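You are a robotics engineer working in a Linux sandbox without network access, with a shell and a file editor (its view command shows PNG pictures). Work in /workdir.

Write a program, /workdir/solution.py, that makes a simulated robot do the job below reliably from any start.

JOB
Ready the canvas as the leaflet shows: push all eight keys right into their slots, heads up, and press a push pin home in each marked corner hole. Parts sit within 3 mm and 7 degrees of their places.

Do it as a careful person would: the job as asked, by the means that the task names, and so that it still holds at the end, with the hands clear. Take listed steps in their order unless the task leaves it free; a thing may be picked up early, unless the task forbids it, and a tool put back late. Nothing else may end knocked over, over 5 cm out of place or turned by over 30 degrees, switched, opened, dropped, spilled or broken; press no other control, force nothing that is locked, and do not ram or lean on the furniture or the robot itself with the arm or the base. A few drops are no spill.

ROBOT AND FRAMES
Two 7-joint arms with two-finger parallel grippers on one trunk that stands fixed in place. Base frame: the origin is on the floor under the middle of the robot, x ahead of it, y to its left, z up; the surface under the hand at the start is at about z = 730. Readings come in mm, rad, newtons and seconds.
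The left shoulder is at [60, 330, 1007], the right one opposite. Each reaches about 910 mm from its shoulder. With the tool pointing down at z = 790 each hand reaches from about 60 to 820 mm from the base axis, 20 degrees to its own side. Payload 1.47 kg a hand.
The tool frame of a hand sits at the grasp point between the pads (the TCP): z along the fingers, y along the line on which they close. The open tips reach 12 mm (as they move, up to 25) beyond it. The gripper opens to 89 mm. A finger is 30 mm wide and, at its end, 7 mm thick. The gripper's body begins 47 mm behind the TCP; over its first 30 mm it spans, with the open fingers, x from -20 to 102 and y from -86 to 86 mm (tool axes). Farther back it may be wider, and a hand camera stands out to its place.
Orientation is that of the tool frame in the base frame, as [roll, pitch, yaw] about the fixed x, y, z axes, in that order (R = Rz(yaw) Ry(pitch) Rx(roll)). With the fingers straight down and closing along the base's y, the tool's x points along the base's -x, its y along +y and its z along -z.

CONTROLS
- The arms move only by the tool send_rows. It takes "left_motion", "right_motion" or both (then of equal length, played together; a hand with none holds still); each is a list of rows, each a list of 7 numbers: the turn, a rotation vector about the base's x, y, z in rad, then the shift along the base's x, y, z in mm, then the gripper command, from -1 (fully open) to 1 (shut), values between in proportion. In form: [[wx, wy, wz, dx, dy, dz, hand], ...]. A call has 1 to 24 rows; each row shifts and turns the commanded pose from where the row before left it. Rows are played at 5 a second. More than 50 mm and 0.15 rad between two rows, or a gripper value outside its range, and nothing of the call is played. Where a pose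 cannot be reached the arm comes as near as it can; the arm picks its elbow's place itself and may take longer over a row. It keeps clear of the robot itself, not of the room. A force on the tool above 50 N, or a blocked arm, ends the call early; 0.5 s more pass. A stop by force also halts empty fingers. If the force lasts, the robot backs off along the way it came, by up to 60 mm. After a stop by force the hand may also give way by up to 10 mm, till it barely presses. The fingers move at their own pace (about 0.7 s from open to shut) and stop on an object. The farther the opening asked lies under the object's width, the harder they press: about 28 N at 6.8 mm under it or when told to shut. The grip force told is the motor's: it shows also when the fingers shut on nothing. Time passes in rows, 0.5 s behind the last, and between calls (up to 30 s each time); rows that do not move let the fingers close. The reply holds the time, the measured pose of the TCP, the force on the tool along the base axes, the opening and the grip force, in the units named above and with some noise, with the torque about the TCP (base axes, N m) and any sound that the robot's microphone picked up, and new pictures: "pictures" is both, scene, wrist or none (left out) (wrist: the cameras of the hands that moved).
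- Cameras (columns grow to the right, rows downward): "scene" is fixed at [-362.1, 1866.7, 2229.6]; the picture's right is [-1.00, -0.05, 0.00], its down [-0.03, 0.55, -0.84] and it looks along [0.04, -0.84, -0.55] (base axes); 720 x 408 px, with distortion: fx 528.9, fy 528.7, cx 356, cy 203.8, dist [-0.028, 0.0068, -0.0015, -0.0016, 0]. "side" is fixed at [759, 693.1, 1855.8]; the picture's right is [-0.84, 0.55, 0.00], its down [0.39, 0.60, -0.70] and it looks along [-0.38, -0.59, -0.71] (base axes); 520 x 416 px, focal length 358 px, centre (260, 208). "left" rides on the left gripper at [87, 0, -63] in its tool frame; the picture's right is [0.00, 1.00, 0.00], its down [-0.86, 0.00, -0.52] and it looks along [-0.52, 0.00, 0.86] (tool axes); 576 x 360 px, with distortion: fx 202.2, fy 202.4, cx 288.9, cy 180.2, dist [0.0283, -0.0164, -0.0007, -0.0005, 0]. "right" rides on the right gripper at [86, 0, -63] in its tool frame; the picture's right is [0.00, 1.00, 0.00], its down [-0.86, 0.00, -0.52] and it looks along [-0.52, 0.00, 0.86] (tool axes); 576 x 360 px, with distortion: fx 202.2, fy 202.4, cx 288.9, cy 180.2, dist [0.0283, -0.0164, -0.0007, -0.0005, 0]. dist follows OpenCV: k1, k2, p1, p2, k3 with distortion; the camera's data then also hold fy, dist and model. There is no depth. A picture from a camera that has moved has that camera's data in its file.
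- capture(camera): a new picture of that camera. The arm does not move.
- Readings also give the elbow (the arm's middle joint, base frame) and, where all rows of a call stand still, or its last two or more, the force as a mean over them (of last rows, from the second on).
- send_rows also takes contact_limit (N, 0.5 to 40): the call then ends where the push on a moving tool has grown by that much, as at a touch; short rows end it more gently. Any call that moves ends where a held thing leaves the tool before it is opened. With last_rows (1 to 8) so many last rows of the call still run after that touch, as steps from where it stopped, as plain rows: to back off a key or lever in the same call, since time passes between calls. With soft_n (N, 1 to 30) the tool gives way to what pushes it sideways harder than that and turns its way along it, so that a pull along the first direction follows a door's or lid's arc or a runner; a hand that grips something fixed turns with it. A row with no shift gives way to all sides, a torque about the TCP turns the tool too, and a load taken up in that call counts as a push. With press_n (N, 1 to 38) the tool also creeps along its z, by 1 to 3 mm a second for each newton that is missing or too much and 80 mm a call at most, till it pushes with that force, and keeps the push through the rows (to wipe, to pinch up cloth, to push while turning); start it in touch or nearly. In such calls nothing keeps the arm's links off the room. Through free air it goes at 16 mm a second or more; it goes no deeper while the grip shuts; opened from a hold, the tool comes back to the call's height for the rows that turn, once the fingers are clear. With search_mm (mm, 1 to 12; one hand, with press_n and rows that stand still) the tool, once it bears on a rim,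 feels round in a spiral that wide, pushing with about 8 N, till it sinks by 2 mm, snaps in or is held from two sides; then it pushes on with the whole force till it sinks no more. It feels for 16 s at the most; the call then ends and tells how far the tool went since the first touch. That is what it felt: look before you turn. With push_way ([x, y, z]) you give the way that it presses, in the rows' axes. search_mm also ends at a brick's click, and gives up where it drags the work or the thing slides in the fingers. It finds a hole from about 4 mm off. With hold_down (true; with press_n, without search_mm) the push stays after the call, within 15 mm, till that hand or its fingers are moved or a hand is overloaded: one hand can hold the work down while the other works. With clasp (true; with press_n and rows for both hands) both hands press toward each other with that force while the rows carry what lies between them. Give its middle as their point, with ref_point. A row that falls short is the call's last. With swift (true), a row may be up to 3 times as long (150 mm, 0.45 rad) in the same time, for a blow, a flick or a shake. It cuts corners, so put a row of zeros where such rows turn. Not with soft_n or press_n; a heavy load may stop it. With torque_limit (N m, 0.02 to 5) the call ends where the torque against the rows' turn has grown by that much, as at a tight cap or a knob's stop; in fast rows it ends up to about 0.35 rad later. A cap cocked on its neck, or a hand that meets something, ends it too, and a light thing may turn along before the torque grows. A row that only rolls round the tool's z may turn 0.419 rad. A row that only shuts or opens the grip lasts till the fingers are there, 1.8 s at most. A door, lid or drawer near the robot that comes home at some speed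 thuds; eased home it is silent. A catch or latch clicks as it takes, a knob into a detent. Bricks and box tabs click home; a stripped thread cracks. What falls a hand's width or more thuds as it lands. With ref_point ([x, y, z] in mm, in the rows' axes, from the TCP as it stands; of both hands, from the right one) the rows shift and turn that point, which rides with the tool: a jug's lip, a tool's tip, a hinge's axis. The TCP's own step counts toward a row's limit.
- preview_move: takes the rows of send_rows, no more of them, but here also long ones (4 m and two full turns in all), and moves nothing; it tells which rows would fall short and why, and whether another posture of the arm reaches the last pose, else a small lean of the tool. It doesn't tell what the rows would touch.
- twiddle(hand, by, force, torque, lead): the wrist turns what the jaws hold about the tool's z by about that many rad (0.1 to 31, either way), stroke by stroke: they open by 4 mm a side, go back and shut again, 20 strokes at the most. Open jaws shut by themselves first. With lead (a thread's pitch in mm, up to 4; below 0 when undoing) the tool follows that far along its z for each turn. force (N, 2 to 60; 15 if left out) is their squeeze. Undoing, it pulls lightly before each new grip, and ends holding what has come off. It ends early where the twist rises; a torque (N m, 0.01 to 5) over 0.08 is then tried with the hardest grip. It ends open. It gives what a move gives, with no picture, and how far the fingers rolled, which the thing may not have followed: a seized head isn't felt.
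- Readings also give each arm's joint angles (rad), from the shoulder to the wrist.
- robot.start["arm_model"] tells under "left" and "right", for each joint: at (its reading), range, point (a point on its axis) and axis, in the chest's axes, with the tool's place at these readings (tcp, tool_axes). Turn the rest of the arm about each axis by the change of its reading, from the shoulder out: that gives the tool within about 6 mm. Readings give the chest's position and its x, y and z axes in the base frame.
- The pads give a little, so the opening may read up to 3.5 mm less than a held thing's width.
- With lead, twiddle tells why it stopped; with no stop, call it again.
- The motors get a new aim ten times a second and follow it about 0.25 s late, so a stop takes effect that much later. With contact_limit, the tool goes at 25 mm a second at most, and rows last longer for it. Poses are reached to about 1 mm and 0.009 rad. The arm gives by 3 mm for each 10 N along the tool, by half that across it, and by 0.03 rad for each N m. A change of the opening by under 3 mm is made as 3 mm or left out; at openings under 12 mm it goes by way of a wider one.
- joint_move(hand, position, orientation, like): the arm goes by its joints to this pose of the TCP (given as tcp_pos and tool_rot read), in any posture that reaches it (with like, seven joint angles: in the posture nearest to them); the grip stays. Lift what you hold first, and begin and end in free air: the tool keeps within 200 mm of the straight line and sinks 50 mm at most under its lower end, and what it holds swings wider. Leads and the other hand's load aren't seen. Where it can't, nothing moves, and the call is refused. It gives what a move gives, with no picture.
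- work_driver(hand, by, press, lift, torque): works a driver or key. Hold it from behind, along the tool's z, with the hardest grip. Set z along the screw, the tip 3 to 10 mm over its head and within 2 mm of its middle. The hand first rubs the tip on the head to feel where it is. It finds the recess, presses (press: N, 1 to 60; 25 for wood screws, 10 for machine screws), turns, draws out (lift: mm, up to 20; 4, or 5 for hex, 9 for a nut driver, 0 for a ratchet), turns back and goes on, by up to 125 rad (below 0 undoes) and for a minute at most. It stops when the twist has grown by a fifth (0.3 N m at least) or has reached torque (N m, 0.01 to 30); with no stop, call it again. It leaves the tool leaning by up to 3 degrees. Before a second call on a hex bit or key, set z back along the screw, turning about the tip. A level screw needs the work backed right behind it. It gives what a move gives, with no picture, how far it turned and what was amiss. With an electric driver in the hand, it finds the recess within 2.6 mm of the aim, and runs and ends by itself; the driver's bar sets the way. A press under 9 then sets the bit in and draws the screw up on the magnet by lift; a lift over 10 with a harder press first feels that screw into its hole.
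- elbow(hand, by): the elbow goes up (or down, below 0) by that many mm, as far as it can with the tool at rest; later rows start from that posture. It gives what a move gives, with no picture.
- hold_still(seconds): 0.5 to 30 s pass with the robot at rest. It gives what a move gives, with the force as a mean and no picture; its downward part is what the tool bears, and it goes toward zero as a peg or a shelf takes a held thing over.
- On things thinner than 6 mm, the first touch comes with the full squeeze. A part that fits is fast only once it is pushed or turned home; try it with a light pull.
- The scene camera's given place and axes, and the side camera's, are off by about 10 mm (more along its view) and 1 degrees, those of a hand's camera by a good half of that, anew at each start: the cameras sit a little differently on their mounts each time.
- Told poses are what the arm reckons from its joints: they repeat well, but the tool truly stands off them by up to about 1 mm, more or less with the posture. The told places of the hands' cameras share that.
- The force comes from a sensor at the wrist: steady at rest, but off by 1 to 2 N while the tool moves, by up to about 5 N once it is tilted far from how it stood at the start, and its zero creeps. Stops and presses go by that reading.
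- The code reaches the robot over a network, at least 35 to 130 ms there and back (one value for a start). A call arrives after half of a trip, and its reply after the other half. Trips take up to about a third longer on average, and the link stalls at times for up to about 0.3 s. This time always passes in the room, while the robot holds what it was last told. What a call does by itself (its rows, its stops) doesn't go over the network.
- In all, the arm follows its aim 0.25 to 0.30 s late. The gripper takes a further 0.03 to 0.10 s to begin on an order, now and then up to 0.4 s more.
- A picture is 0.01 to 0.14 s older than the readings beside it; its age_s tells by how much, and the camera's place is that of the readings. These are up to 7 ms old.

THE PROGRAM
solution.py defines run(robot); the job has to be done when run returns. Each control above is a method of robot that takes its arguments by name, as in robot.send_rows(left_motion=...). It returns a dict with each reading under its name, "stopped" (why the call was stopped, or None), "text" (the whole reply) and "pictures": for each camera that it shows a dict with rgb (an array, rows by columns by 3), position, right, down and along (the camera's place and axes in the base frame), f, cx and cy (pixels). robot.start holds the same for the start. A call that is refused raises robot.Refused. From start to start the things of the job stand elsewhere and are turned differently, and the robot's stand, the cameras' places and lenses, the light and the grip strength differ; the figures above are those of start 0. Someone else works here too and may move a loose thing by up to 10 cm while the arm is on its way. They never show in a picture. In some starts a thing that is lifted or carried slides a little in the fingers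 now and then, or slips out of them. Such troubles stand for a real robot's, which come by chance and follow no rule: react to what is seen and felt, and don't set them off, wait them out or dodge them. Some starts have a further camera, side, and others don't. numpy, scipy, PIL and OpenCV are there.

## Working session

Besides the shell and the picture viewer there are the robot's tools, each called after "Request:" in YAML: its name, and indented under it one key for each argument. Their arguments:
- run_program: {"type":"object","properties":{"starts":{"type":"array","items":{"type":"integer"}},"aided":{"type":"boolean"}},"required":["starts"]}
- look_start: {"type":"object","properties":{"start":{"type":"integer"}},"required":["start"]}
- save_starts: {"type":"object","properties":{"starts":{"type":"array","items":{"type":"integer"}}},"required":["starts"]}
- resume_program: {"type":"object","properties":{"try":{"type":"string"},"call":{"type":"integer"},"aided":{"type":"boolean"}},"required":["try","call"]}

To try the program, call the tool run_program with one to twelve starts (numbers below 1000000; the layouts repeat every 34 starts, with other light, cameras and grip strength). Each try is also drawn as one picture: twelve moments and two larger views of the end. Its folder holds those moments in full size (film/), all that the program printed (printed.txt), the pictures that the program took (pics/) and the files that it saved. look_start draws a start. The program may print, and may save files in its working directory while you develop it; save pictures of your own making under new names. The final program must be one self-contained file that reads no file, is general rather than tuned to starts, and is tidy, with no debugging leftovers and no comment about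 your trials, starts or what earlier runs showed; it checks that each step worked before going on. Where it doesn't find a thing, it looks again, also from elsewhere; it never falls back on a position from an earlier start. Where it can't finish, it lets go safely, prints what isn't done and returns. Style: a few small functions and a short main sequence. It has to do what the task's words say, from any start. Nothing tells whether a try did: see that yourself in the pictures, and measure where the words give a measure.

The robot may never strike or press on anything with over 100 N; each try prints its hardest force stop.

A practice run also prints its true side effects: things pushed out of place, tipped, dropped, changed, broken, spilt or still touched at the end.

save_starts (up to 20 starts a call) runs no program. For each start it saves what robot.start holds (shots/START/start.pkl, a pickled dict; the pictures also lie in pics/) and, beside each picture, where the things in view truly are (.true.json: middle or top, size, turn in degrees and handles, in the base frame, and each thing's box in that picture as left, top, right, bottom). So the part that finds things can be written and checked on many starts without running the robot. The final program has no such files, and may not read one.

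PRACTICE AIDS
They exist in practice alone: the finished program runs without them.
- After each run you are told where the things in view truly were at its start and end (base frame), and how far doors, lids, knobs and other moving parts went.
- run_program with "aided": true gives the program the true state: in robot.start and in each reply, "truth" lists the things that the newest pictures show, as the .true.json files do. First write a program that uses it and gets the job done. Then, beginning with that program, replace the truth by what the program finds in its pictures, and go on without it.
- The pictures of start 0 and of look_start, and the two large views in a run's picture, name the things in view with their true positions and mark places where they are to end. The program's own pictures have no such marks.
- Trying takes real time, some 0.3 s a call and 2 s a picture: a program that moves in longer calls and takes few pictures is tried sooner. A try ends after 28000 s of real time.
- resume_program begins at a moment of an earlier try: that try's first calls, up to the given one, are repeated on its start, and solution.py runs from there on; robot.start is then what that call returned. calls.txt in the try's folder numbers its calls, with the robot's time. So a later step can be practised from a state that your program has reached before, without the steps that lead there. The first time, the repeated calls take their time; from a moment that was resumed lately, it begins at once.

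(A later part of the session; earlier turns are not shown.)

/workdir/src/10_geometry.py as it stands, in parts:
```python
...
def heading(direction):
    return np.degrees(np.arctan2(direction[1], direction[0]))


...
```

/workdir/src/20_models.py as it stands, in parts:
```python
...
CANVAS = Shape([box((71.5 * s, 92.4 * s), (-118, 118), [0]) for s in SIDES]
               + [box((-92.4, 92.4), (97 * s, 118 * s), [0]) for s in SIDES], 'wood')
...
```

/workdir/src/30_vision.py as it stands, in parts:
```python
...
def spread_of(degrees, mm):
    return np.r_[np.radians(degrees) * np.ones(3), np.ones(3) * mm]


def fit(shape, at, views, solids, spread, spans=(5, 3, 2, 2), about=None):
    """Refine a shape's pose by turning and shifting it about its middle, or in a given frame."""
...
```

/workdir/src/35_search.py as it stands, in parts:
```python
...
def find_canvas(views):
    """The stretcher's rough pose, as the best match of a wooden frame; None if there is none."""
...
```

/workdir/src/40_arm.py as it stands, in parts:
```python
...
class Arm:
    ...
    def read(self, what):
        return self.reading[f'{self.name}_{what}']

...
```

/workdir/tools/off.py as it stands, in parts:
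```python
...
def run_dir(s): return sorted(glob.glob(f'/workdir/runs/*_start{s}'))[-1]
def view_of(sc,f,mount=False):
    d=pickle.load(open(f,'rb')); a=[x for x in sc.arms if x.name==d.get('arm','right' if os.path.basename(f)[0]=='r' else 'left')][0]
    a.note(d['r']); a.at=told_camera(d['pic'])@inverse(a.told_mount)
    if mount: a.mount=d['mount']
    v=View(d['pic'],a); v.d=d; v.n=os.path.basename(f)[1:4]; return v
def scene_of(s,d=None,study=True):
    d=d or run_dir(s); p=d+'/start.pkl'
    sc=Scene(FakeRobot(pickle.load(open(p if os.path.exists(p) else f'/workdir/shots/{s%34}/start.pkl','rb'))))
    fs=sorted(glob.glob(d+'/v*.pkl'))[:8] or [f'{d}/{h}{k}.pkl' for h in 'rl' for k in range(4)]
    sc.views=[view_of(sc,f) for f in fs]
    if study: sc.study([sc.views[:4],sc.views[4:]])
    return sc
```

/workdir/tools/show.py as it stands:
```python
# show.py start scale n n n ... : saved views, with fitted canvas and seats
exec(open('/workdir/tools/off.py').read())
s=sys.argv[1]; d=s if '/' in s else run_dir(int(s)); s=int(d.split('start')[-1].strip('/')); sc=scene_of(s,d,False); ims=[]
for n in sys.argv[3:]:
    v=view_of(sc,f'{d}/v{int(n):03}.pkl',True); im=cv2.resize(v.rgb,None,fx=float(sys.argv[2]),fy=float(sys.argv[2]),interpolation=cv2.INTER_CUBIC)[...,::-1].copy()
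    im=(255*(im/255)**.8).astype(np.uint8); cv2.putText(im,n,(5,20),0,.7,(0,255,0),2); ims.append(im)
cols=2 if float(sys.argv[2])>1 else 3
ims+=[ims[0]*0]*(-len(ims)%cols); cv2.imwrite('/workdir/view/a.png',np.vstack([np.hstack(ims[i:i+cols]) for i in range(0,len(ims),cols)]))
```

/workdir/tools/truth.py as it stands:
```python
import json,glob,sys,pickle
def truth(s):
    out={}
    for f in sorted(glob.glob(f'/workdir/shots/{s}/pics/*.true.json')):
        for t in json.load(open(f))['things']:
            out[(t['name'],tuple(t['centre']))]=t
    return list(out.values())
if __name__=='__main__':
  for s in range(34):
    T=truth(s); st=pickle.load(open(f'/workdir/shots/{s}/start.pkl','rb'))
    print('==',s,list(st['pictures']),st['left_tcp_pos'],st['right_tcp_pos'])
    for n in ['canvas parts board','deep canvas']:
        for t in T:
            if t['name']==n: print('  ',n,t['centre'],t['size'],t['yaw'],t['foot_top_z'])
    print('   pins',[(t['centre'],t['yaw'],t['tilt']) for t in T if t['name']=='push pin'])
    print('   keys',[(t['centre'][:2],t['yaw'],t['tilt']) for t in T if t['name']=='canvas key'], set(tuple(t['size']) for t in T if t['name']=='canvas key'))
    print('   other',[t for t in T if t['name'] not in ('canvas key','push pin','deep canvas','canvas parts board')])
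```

View /workdir/view/a.png

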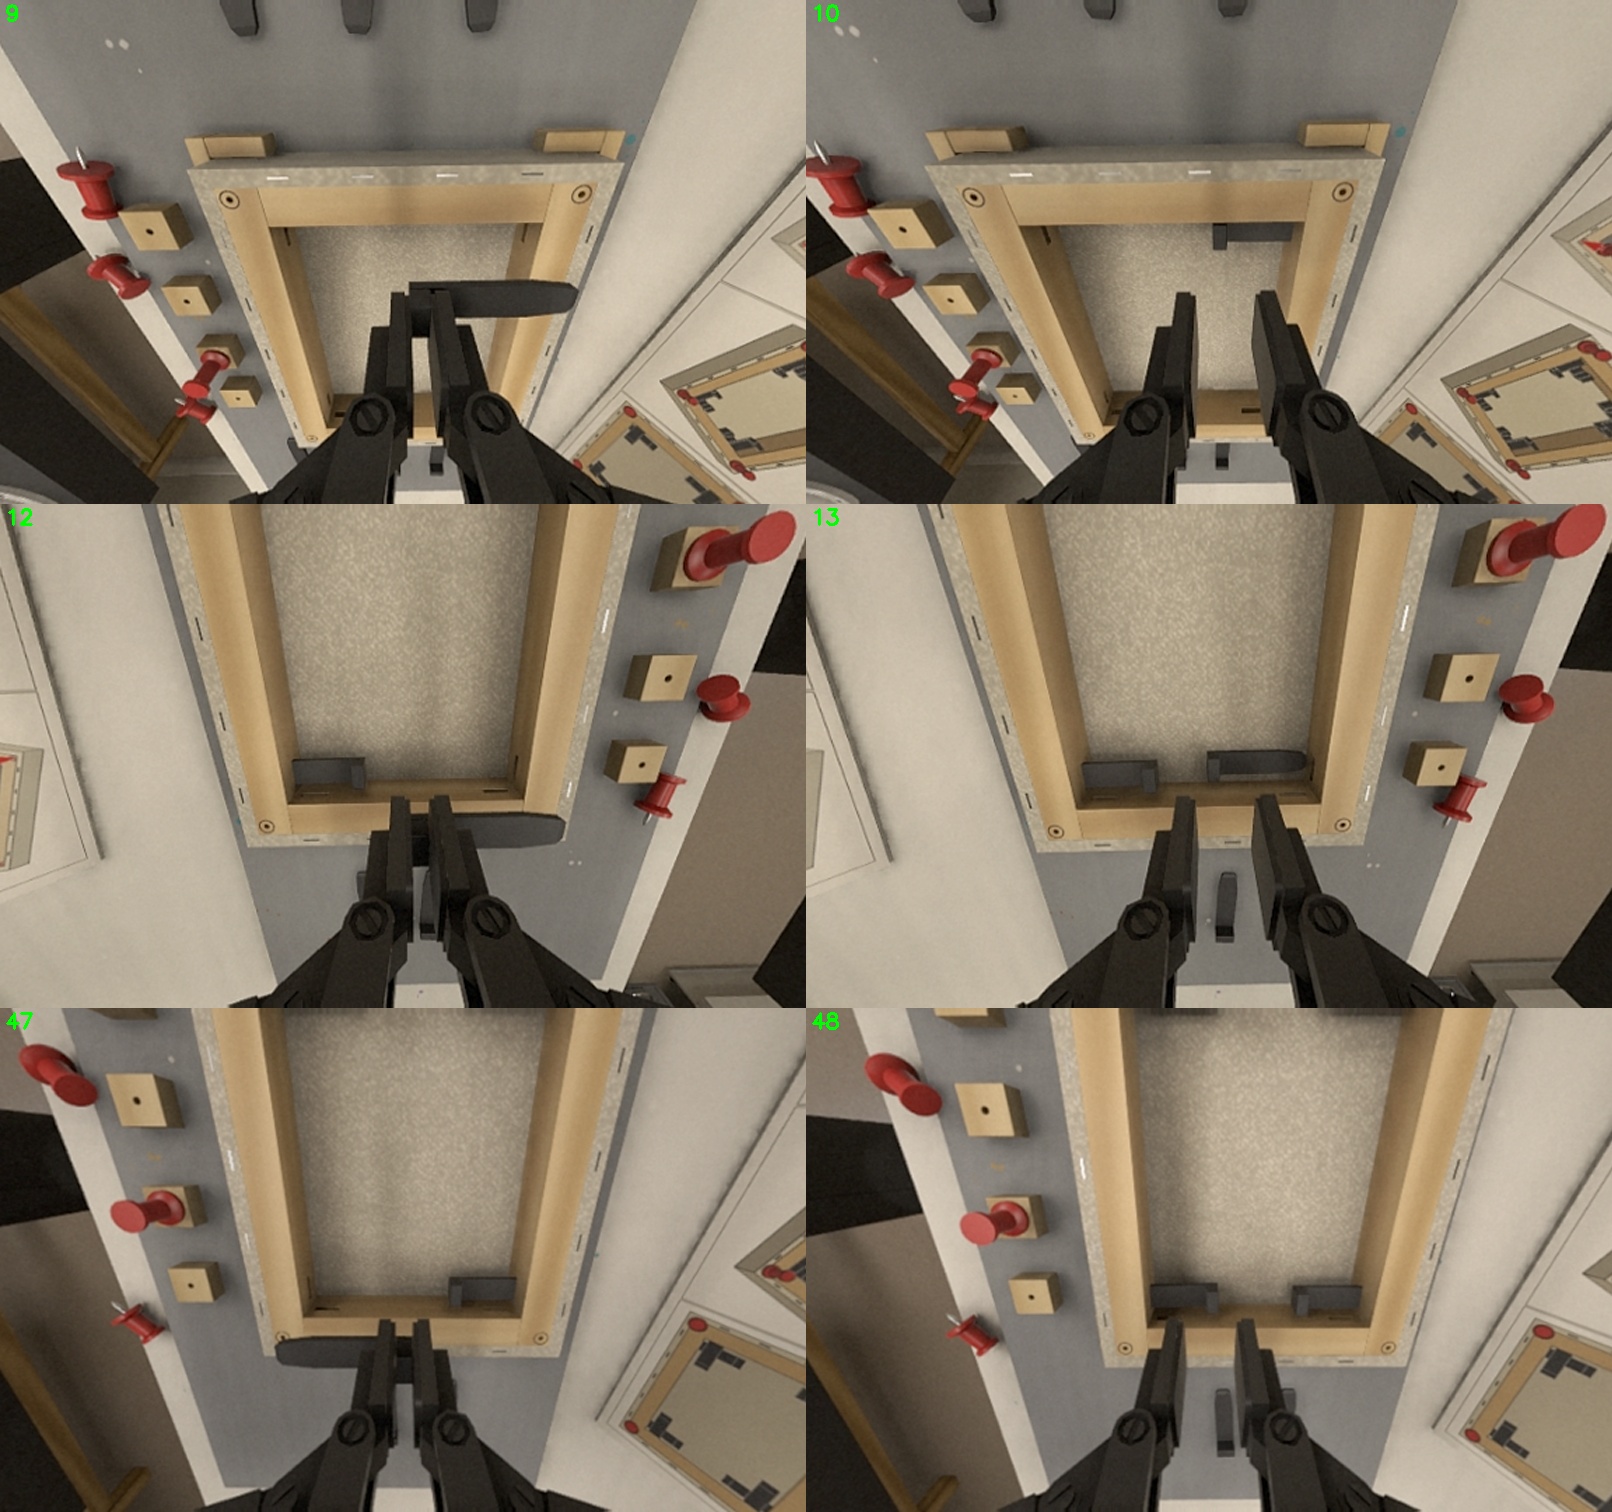

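```bash
cd /workdir && for s in 102 109; do sed -n '/== seat 8/,$p' runs/012_start$s/log.txt | grep -v "refit key" | cut -c1-215 | head -56; echo; done; grep -h pushed runs/012*/log.txt | head -24 | cut -c1-100
```

```text
 1751 == seat 8
 1751 PLAN left pin #0 [473. -23. 796.] lean 20@139 camz 0.3 w 1 r 461 -> [715. 116. 817.] lean 20@164 camz 0.3 w 3 r 606
 1770 refit pin 1.00 [-0.38 -0.09  0.02] 0.4
 1775 gripped 17.6 [-0.02 -0.44  0.91] [0.1, -0.3, 0.1]
 1782 v199 canvas 0.88 [ 0.9  -1.55  1.11] -0.26
 1782 load 0.93 n 28 rot [1.01 0.08 0.46] mid [ 0.17 -0.07  0.52] tip [ 0.56  0.59 -0.43]
 1788 pushed [0 0] [-0.51  0.55  7.9 ] [-0.2, -0.5, 0.2] 17.6 True
 1791 v200 canvas 0.87 [-1.19  0.64 -0.56] -0.59
 1791 refit pin 1.00 [-0.91 -0.29  0.42] 1.2
 1791 gaps [8.3]
 1791 PLAN left pin #0 [723. 113. 844.] lean 24@164 camz 0.4 w 3 r 601 -> 
 1796 press 8 [ 0.7  -1.19 -4.91] [-0.9, -1.0, 6.7]  []
 1799 press 24 [  0.2   -1.09 -10.91] [-4.2, -0.1, 21.9]  ['heard: snap']
 1801 press 1 [ -1.    -0.79 -10.41] [0.4, -0.3, 2.2]  []
 1803 v201 canvas 0.98 [ 0.03 -0.21 -0.1 ] -0.59
 1803 refit pin 0.20 [ 0.29 -0.06 -0.09] 0.1
 1803 SETBACK the pin is not in its seat
 1850 == seat 9
 1850 PLAN left pin #43 [439.  43. 769.] lean 18@-51 camz -0.3 w -3 r 548 -> [532. 124. 814.] lean 50@149 camz 0.8 w -11 r 330
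 1871 refit pin 1.00 [-0.2  -0.7   0.01] 0.2
 1876 gripped 18.0 [-0.89 -0.89  0.36] [-2.5, -1.7, 2.5]
 1884 v211 canvas 0.90 [-0.37  0.32  0.32] -0.47
 1884 load 1.00 n 33 rot [ 0.96 -0.12  0.78] mid [-1.02 -0.11 -2.11] tip [-1.59  1.93  0.58]
 1890 pushed [0 0] [ 0.11 -0.04 12.5 ] [-0.7, -0.2, 0.5] 18.0 True
 1894 v212 canvas 0.90 [ 0.07 -0.16 -0.16] -0.53
 1894 load 0.98 n 33 rot [-0.04  0.22 -0.03] mid [ 0.43 -0.06 -0.55] tip [0.01 0.04 0.68]
 1899 pushed [1.6 0. ] [-0.34  0.19 13.26] [-0.5, -0.1, 0.6] 18.0 True
 1903 v213 canvas 0.90 [-0.22  0.03 -0.01] -0.55
 1903 load 0.96 n 32 rot [ 0.   -0.15 -0.03] mid [ 0.48 -0.05 -0.58] tip [-0.19  0.16  0.75]
 1909 pushed [-1.6  0. ] [ 0.11 -0.15 14.08] [-0.9, 0.0, 0.3] 18.0 True
 1913 v214 canvas 0.90 [-0.01  0.24 -0.07] -0.53
 1913 load 0.96 n 33 rot [-0.05  0.04  0.4 ] mid [ 0.35 -0.06 -0.31] tip [0.13 0.19 0.49]
 1919 pushed [0.8 1.4] [-0.3  -0.06 10.91] [-0.4, -0.3, 0.7] 18.0 True
 1923 v215 canvas 0.90 [ 0.12 -0.34  0.22] -0.47
 1923 load 1.00 n 33 rot [0.2  0.52 0.01] mid [ 0.09 -0.06  0.06] tip [ 0.41 -0.09  0.05]
 1929 pushed [-0.8 -1.4] [-0.22 -0.51 14.3 ] [-0.8, -0.3, 0.4] 18.0 True
 1933 v216 canvas 0.90 [-0.2  -0.47 -0.14] -0.49
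 1933 load 1.00 n 33 rot [ 0.2  -0.21 -0.  ] mid [ 0.05 -0.05 -0.05] tip [-0.07  0.17  0.12]
 1939 pushed [-0.8  1.4] [ 0.05  0.23 10.66] [-0.6, -0.6, 0.5] 18.0 True
 1943 v217 canvas 0.91 [0.11 0.44 0.01] -0.46
 1943 load 0.98 n 33 rot [ 0.03 -0.23  0.19] mid [ 0.28 -0.09 -0.37] tip [-0.11  0.28  0.53]
 1948 pushed [ 0.8 -1.4] [ 0.28  0.29 15.45] [-0.6, -0.1, 0.6] 18.0 True
 1952 SETBACK the pin does not go in
 2009 refit pin 0.79 [1.25 0.19 0.01] 1.0
 2009 SETBACK no plan
 2073 refit pin 0.83 [ 0.21 -0.45 -1.01] 2.0
 2073 SETBACK no plan
 2137 refit pin 0.78 [-0.82  0.03  1.32] 2.1
 2137 SETBACK no plan
 2201 refit pin 0.82 [ 0.92  0.54 -0.52] 0.7
 2201 == seat 10
 2201 SETBACK no plan
 2267 refit pin 0.85 [-0.06  0.68  0.47] 0.7
 2267 SETBACK no plan
 2333 refit pin 0.84 [ 0.27 -1.35 -0.93] 1.5
 2333 SETBACK no plan

 1814 == seat 8
 1814 SETBACK no plan
 1883 SETBACK no plan
 1952 SETBACK no plan
 2022 SETBACK no plan
 2089 == seat 9
 2089 SETBACK no plan
 2158 SETBACK no plan
 2227 SETBACK no plan
 2296 PLAN left pin #112 [ 287. -108.  769.] lean 39@58 camz 0.6 w -106 r 436 -> [374.  78. 814.] lean 30@-165 camz -0.5 w -109 r 345
 2324 refit pin 1.00 [-4.07  0.24 -0.07] 1.3
 2330 gripped 17.6 [-0.45 -0.08  0.33] [-0.4, 0.5, 0.3]
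 2338 v255 canvas 0.92 [ 0.77  0.47 -0.72] 0.04
 2338 load 1.00 n 62 rot [-0.78 -1.22 -0.45] mid [ 0.13  0.05 -0.63] tip [0.14 0.48 0.68]
 2345 pushed [0 0] [ 0.33 -0.26  9.12] [-0.1, 0.5, 0.0] 17.6 True
 2350 v256 canvas 0.92 [-0.09 -0.3   0.  ] 0.12
 2350 load 1.00 n 60 rot [-0.51 -0.91  0.02] mid [-0.09  0.02  0.24] tip [ 0.62  0.47 -0.02]
 2357 pushed [1.6 0. ] [-0.48  0.66  9.42] [-0.2, 1.2, 0.4] 17.6 True
 2361 v257 canvas 0.93 [ 0.35 -1.02  0.01] 0.20
 2361 load 1.00 n 61 rot [-0.82 -0.13  0.06] mid [-0.06  0.02  0.03] tip [0.01 0.51 0.06]
 2368 pushed [-1.6  0. ] [0.56 0.09 9.03] [0.3, 0.2, 0.0] 17.6 True
 2373 v258 canvas 0.93 [-0.35  0.1  -0.11] 0.20
 2373 load 1.00 n 60 rot [ 0.96 -0.73 -0.01] mid [ 0.02 -0.03  0.12] tip [ 0.58 -0.46  0.04]
 2379 pushed [0.8 1.4] [-0.13  0.27  9.19] [0.5, 0.5, 0.7] 17.6 True
 2384 v259 canvas 0.92 [ 0.47 -0.05  0.13] 0.19
 2384 load 1.00 n 61 rot [-1.11  0.76 -0.15] mid [-0.02  0.04 -0.08] tip [-0.62  0.51  0.04]
 2390 pushed [-0.8 -1.4] [ 0.34 -0.44 12.61] [-0.1, 0.2, 0.9] 17.6 True
 2395 v260 canvas 0.93 [-0.13 -0.26 -0.17] 0.18
 2395 load 1.00 n 61 rot [-0.05  0.04  0.13] mid [ 0.06 -0.    0.01] tip [-0.08  0.02  0.02]
 2402 pushed [-0.8  1.4] [0.54 0.16 9.14] [0.0, 0.3, 0.1] 17.6 True
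 2407 v261 canvas 0.92 [ 0.4  -0.    0.36] 0.17
 2407 load 1.00 n 62 rot [-0.19  0.52  0.03] mid [ 0.16  0.   -0.16] tip [-0.53 -0.01  0.06]
 2413 pushed [ 0.8 -1.4] [-0.96  0.77  8.55] [-0.1, 0.6, 0.3] 17.6 True
 2417 SETBACK the pin does not go in
 2479 == seat 10
 2479 SETBACK no plan
 2572 PLAN right pin #79 [ 285. -110.  770.] lean 18@75 camz -0.2 w -12 r 382 -> [ 547. -147.  812.] lean 50@-165 camz 0.8 w -8 r 335
 2577 refit pin 1.00 [-1.02 -0.3   0.3 ] 1.7
 2584 gripped 17.6 [-1.52  1.14  0.08] [-4.0, 0.7, -0.6]
 2592 v279 canvas 0.77 [4.24 6.2  0.62] 0.03
 2592 load 1.00 n 30 rot [ 1.14 -2.6   1.33] mid [-1.44 -0.01 -1.51] tip [-3.84  0.07 -0.27]
 2598 pushed [0 0] [-0.29  0.36 14.63] [0.5, -1.1, -1.0] 17.6 True
 2603 v280 canvas 0.75 [-0.42 -0.15  0.05] 0.03
 2603 load 0.97 n 30 rot [ 0.06 -0.47  0.02] mid [ 0.11 -0.01  0.1 ] tip [-0.15  0.    0.01]
 2609 pushed [1.6 0. ] [-0.31  0.65 14.48] [0.3, -1.0, -1.1] 17.6 True
 2614 v281 canvas 0.76 [-0.07  0.02  0.06] 0.01
 2614 load 0.97 n 30 rot [-0.05 -0.07  0.18] mid [-0.04  0.01 -0.02] tip [-0.1   0.02 -0.01]
 2620 pushed [-1.6  0. ] [-0.53 -0.1  14.23] [0.6, -1.2, -1.2] 17.6 True
 2625 v282 canvas 0.75 [ 0.09 -0.29  0.04] 0.03
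 2625 load 0.97 n 30 rot [-0.09  0.    0.16] mid [-0.01  0.02  0.01] tip [-0.    0.02 -0.  ]
 2631 pushed [0.8 1.4] [ 0.23  0.45 14.19] [0.8, -0.8, -1.4] 17.6 True
 2636 v283 canvas 0.76 [-0.22 -0.18  0.05] 0.03
 2636 load 0.98 n 30 rot [-0.06 -0.06 -0.13] mid [ 0.   -0.02  0.01] tip [-0.02 -0.07  0.  ]
 2642 pushed [-0.8 -1.4] [ 0.04  0.15 14.03] [0.8, -1.3, -1.4] 17.6 True
 2647 v284 canvas 0.75 [ 0.01 -0.09  0.05] 0.01
 2647 load 0.98 n 30 rot [ 0.01 -0.06 -0.04] mid [ 0.01 -0.01  0.01] tip [-0.03 -0.02  0.01]

   78 pushed [0 0] [ 1.04 -0.92 -0.32] [-0.6, -0.2, 0.1] 7.9 True
  108 pushed [0 0] [-14.79   0.64  -0.42] [-0.2, 0.1, 0.0] 7.9 True
  292 pushed [0 0] [-0.25 -0.25 -1.09] [0.6, -0.3, -1.3] 7.9 True
  392 pushed [0 0] [ 1.73  0.65 -0.97] [-0.9, 1.1, 0.2] 7.9 True
  423 pushed [0 0] [1.63 0.26 0.1 ] [2.3, -1.9, -1.1] 7.9 False
  801 pushed [0 0] [-8.22  0.52  0.38] [1.0, -1.7, 0.9] 7.9 True
 1081 pushed [0 0] [-0.3   1.08 -0.44] [-1.4, 1.7, -0.4] 7.9 False
 1492 pushed [0 0] [ 1.46 -0.71 -1.11] [-0.1, -1.4, -2.0] 7.9 True
 1520 pushed [0 0] [ 0.76 -0.73 -0.75] [-1.0, -2.3, 0.2] 7.9 False
 1788 pushed [0 0] [-0.51  0.55  7.9 ] [-0.2, -0.5, 0.2] 17.6 True
 1890 pushed [0 0] [ 0.11 -0.04 12.5 ] [-0.7, -0.2, 0.5] 18.0 True
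 1899 pushed [1.6 0. ] [-0.34  0.19 13.26] [-0.5, -0.1, 0.6] 18.0 True
 1909 pushed [-1.6  0. ] [ 0.11 -0.15 14.08] [-0.9, 0.0, 0.3] 18.0 True
 1919 pushed [0.8 1.4] [-0.3  -0.06 10.91] [-0.4, -0.3, 0.7] 18.0 True
 1929 pushed [-0.8 -1.4] [-0.22 -0.51 14.3 ] [-0.8, -0.3, 0.4] 18.0 True
 1939 pushed [-0.8  1.4] [ 0.05  0.23 10.66] [-0.6, -0.6, 0.5] 18.0 True
 1948 pushed [ 0.8 -1.4] [ 0.28  0.29 15.45] [-0.6, -0.1, 0.6] 18.0 True
  158 pushed [0 0] [ 0.78  0.4  -0.15] [-0.6, -0.7, 0.1] 8.0 False
  191 pushed [0 0] [ 0.56 -0.02  0.47] [2.1, -0.2, 0.2] 8.0 False
  605 pushed [0 0] [ 1.18 -1.14  0.2 ] [-0.6, 0.1, -0.2] 8.0 False
 1006 pushed [0 0] [ 0.38 -0.22 -0.25] [1.3, 0.2, 0.3] 8.0 True
 1320 pushed [0 0] [ 1.23  0.32 -0.47] [2.5, 0.1, -0.6] 8.0 False
 1556 pushed [0 0] [0.25 0.03 0.06] [0.1, -2.7, 0.1] 8.0 False
 2345 pushed [0 0] [ 0.33 -0.26  9.12] [-0.1, 0.5, 0.0] 17.6 True
```

```bash
cd /workdir && python3 tools/show.py 102 1.4 199 200 201 211 && cp view/a.png view/b.png && python3 tools/show.py 109 1.4 255 279 && python3 -c "
import cv2,numpy as np
cv2.imwrite('view/a.png',np.vstack([cv2.imread('view/b.png'),cv2.imread('view/a.png')]))"
```

```text
(no output)
```

View /workdir/view/a.png

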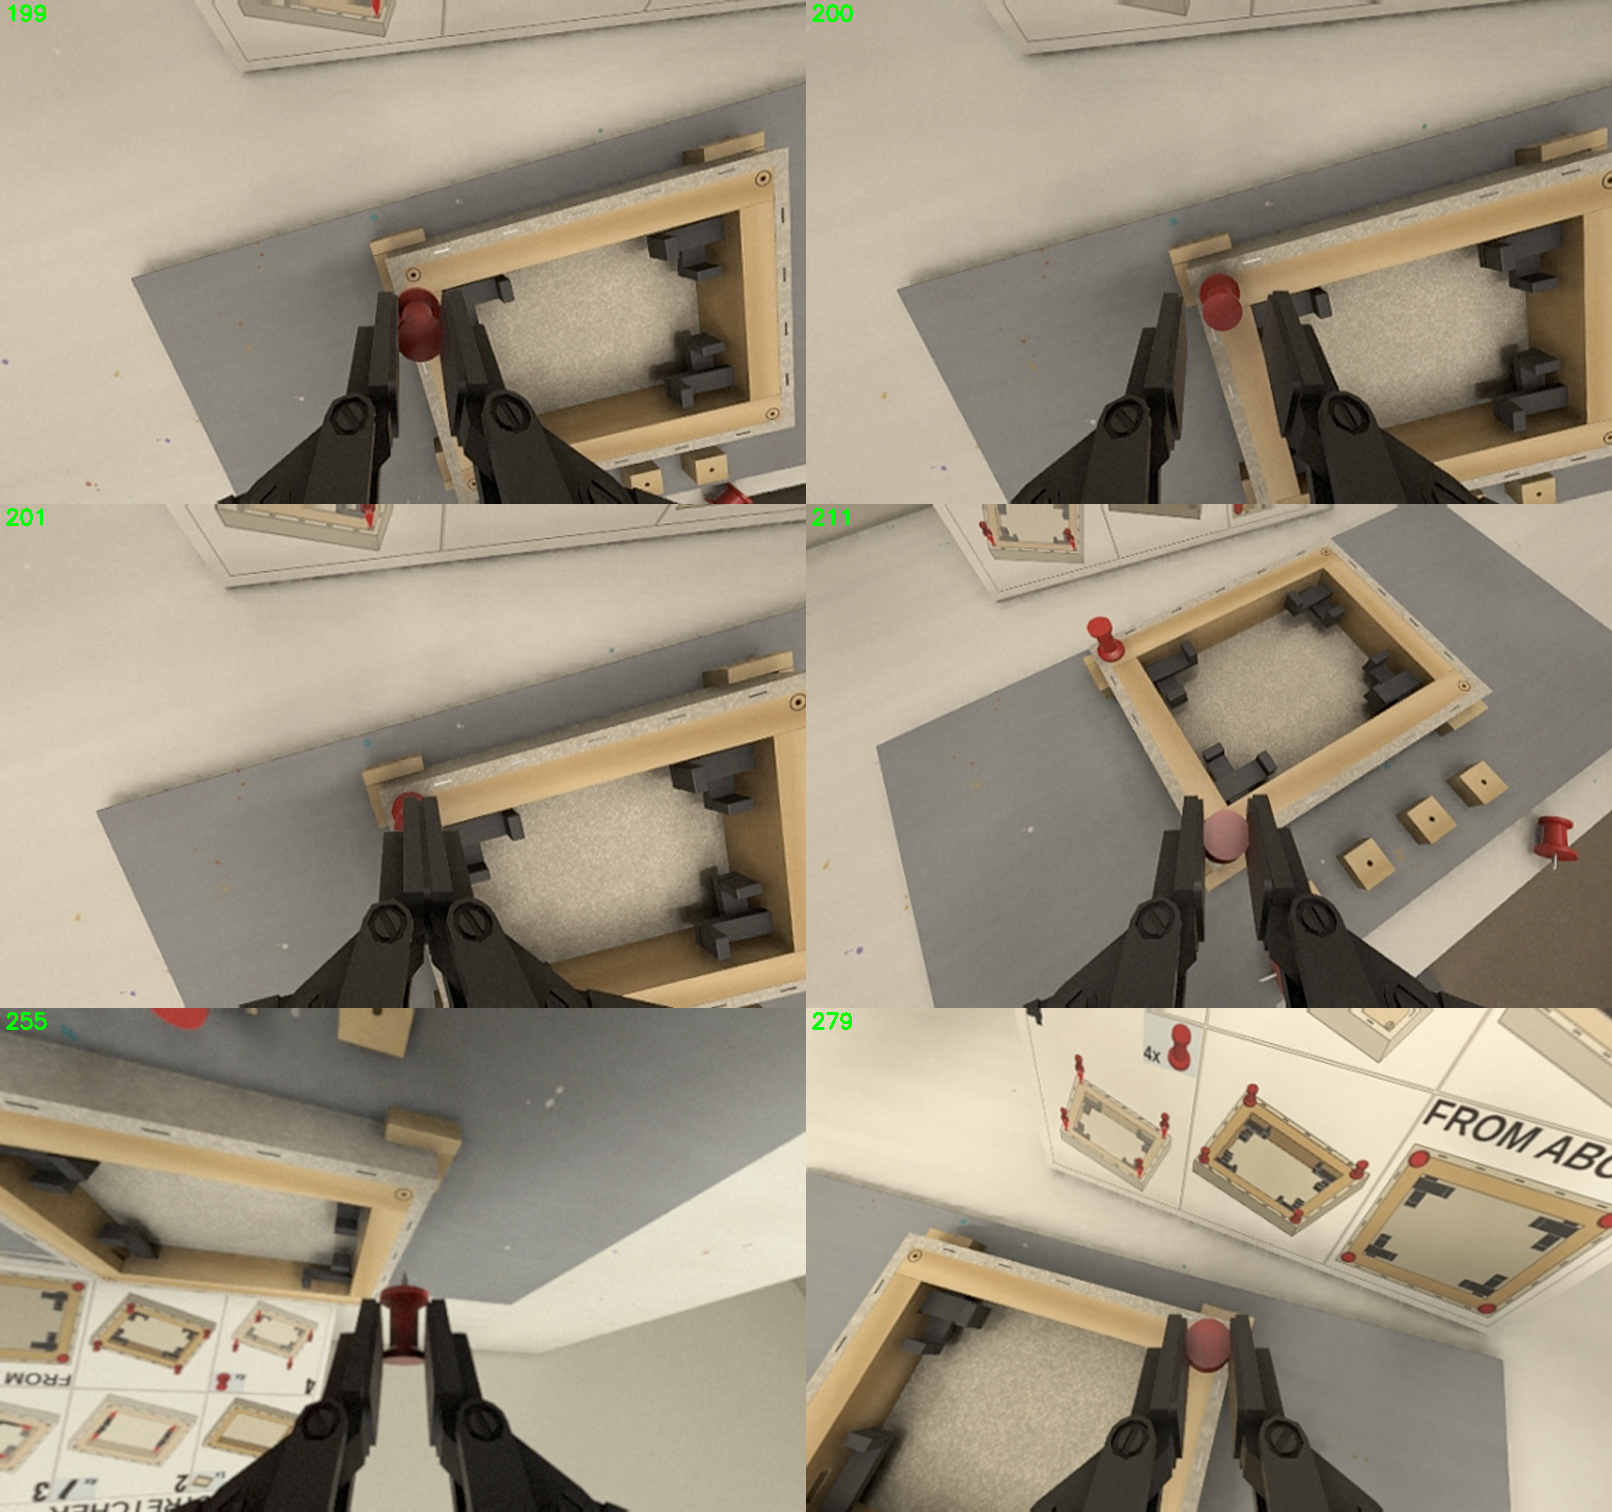

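```bash
cd /workdir && grep "PLAN\|SETBACK\|== seat\|press" runs/012_start102/log.txt | sed -n '14,62p' | cut -c1-170; python3 - <<'E'
exec(open('/workdir/tools/off.py').read())
for s in (102,109):
    d=run_dir(s); sc=scene_of(s,d,False); fs=sorted(glob.glob(d+'/v*.pkl')); V=[]; out=[]
    for f in fs[8:]:
        v=view_of(sc,f,True); V=V+[v] if v.width>85 else []
        if len(V)==8:
            C=find_canvas(V); r=[]
            for vs in (V[:4],V[4:]):
                c,sco=fit(CANVAS,C,vs,(),spread_of((.05,.05,2),5),(8,5,3,2,2)); r.append(f'{c[:3,3].round(1)} {heading(c[:3,0]):.1f} {sco:.2f}')
            out.append(f"{v.d['r']['clock']:.0f} v{v.n} "+' | '.join(r)); V=[]
    print('\n'.join(out[:22:2]))
E
```

```text
  427 SETBACK the key is not in its seat
  487 PLAN right key #21 [ 617. -222.  772.] lean 11@-172 camz 0.2 w -8 r 522 -> [600. -58. 788.] lean 10@-90 camz 0.2 w 67 r 587
  510 SETBACK the right hand was held up
  587 PLAN right key #21 [ 618. -218.  772.] lean 11@-178 camz 0.2 w -9 r 525 -> [600. -58. 788.] lean 10@-90 camz 0.2 w 67 r 587
  609 SETBACK the right hand was held up
  685 PLAN right key #21 [ 620. -218.  772.] lean 10@-171 camz 0.2 w -9 r 527 -> [600. -59. 788.] lean 10@-91 camz 0.2 w 67 r 586
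  709 SETBACK the right hand was held up
  762 == seat 4
  762 PLAN left key #27 [600. 262. 772.] lean 21@177 camz 0.4 w 4 r 455 -> [676. -35. 794.] lean 20@-180 camz 0.3 w 34 r 645
  805 PLAN left key #0 [681. -14. 795.] lean 24@-179 camz 0.4 w 33 r 626 -> 
  812 press 8 [  0.54 -11.81   0.1 ] [-1.3, 6.0, 1.7]  []
  815 press 24 [  0.54 -32.51   2.6 ] [-1.3, 15.0, 1.1]  []
  817 press 1 [ -1.66 -32.01   2.8 ] [0.5, 1.3, -0.9]  []
  820 SETBACK the canvas is not where it was
  868 PLAN left key #5 [653. 246. 773.] lean 31@-175 camz 0.5 w 16 r 477 -> [678. -54. 794.] lean 30@180 camz 0.5 w 37 r 626
  898 SETBACK the key has slipped
  955 PLAN left key #5 [655. 245. 773.] lean 31@-175 camz 0.5 w 16 r 478 -> [678. -54. 794.] lean 30@180 camz 0.5 w 37 r 625
  987 SETBACK the key has slipped
 1042 == seat 5
 1042 PLAN left key #21 [672. 246. 773.] lean 10@-175 camz 0.2 w 14 r 575 -> [577. -52. 795.] lean 10@-180 camz 0.2 w 38 r 610
 1085 SETBACK the key is not in its seat
 1153 PLAN right key #10 [ 608. -229.  771.] lean 9@-7 camz -0.2 w -7 r 595 -> [577. -52. 794.] lean 10@-180 camz -0.2 w 149 r 551
 1178 SETBACK the right hand was held up
 1257 PLAN right key #10 [ 609. -229.  771.] lean 9@-3 camz -0.2 w -9 r 598 -> [577. -53. 794.] lean 10@-180 camz -0.2 w 149 r 550
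 1284 SETBACK the right hand was held up
 1362 PLAN right key #10 [ 610. -227.  771.] lean 10@-1 camz -0.2 w -8 r 600 -> [577. -52. 794.] lean 10@180 camz -0.2 w 149 r 551
 1388 SETBACK the right hand was held up
 1444 == seat 6
 1466 PLAN right key #5 [ 606. -226.  771.] lean 31@-178 camz 0.5 w -13 r 431 -> [679.  56. 795.] lean 30@180 camz 0.5 w -39 r 629
 1496 == seat 7
 1496 PLAN right key #21 [ 668. -238.  773.] lean 11@-180 camz 0.2 w -12 r 569 -> [579.  58. 795.] lean 10@-180 camz 0.2 w -39 r 614
 1524 SETBACK the key is not in its seat
 1565 SETBACK no loose key is to be seen
 1626 SETBACK no loose key is to be seen
 1688 SETBACK no loose key is to be seen
 1751 == seat 8
 1751 PLAN left pin #0 [473. -23. 796.] lean 20@139 camz 0.3 w 1 r 461 -> [715. 116. 817.] lean 20@164 camz 0.3 w 3 r 606
 1791 PLAN left pin #0 [723. 113. 844.] lean 24@164 camz 0.4 w 3 r 601 -> 
 1796 press 8 [ 0.7  -1.19 -4.91] [-0.9, -1.0, 6.7]  []
 1799 press 24 [  0.2   -1.09 -10.91] [-4.2, -0.1, 21.9]  ['heard: snap']
 1801 press 1 [ -1.    -0.79 -10.41] [0.4, -0.3, 2.2]  []
 1803 SETBACK the pin is not in its seat
 1850 == seat 9
 1850 PLAN left pin #43 [439.  43. 769.] lean 18@-51 camz -0.3 w -3 r 548 -> [532. 124. 814.] lean 50@149 camz 0.8 w -11 r 330
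 1952 SETBACK the pin does not go in
 2009 SETBACK no plan
 2073 SETBACK no plan
 2137 SETBACK no plan
 2201 == seat 10
158 v021 [629.6  20.3 777.3] 0.3 0.87 | [630.3  19.6 776.7] 0.2 0.70
343 v042 [629.1  20.3 777.3] 0.4 0.89 | [630.3  19.4 777.1] 0.3 0.91
564 v066 [629.2  21.1 777. ] 0.0 0.97 | [630.9  19.4 776.8] -0.1 0.52
762 v086 [629.   20.5 777.7] 0.0 0.89 | [631.1  20.3 777. ] -0.1 0.97
955 v108 [630.5   2.4 777. ] -0.5 0.94 | [632.1   1.6 776.9] -0.6 0.88
1131 v129 [630.5   2.2 777.4] -0.5 0.84 | [631.9   1.9 776.9] -0.6 0.86
1340 v149 [630.5   2.3 777.2] -0.5 0.96 | [631.9   0.9 776.7] -0.6 0.84
1565 v173 [631.1   3.7 777.5] -0.4 0.86 | [632.4   2.8 776.8] -0.5 0.97
1688 v189 [631.2   4.1 776.8] -0.5 0.81 | [632.6   3.2 776.9] -0.4 0.94
1850 v209 [631.    3.4 777.1] -0.5 0.87 | [632.4   3.  777.4] -0.5 0.80
2073 v233 [630.9   3.6 777. ] -0.3 0.92 | [632.3   3.1 776.4] -0.4 0.84
120 v016 [481.  -32.5 777.6] -0.3 0.87 | [478.9 -29.6 774.4] -0.0 0.80
352 v040 [481.8 -32.3 778.1] -0.4 0.74 | [478.5 -29.1 774.3] 0.2 0.84
560 v060 [482.5 -32.6 778.9] -0.5 0.65 | [478.4 -29.3 774.4] 0.1 0.85
767 v081 [483.4 -33.  780. ] -0.6 0.66 | [478.7 -29.2 774.2] 0.2 0.85
958 v100 [484.  -33.  780.2] -0.8 0.72 | [479.  -29.4 774.4] 0.3 0.78
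1128 v119 [483.3 -32.5 780.1] -0.7 0.76 | [478.8 -29.2 774.5] 0.1 0.80
1264 v135 [483.3 -32.7 780.1] -0.8 0.75 | [478.9 -28.9 774.6] 0.1 0.83
1437 v154 [483.6 -32.7 780.1] -0.8 0.69 | [478.9 -29.  774.5] 0.1 0.82
1606 v173 [483.9 -32.6 780.1] -0.9 0.74 | [479.  -28.9 774.6] 0.1 0.88
1747 v189 [483.8 -32.6 780.1] -0.8 0.74 | [479.1 -28.7 774.5] 0.1 0.77
1883 v205 [483.2 -32.5 780.2] -0.8 0.72 | [479.1 -28.9 774.8] 0.1 0.87
```

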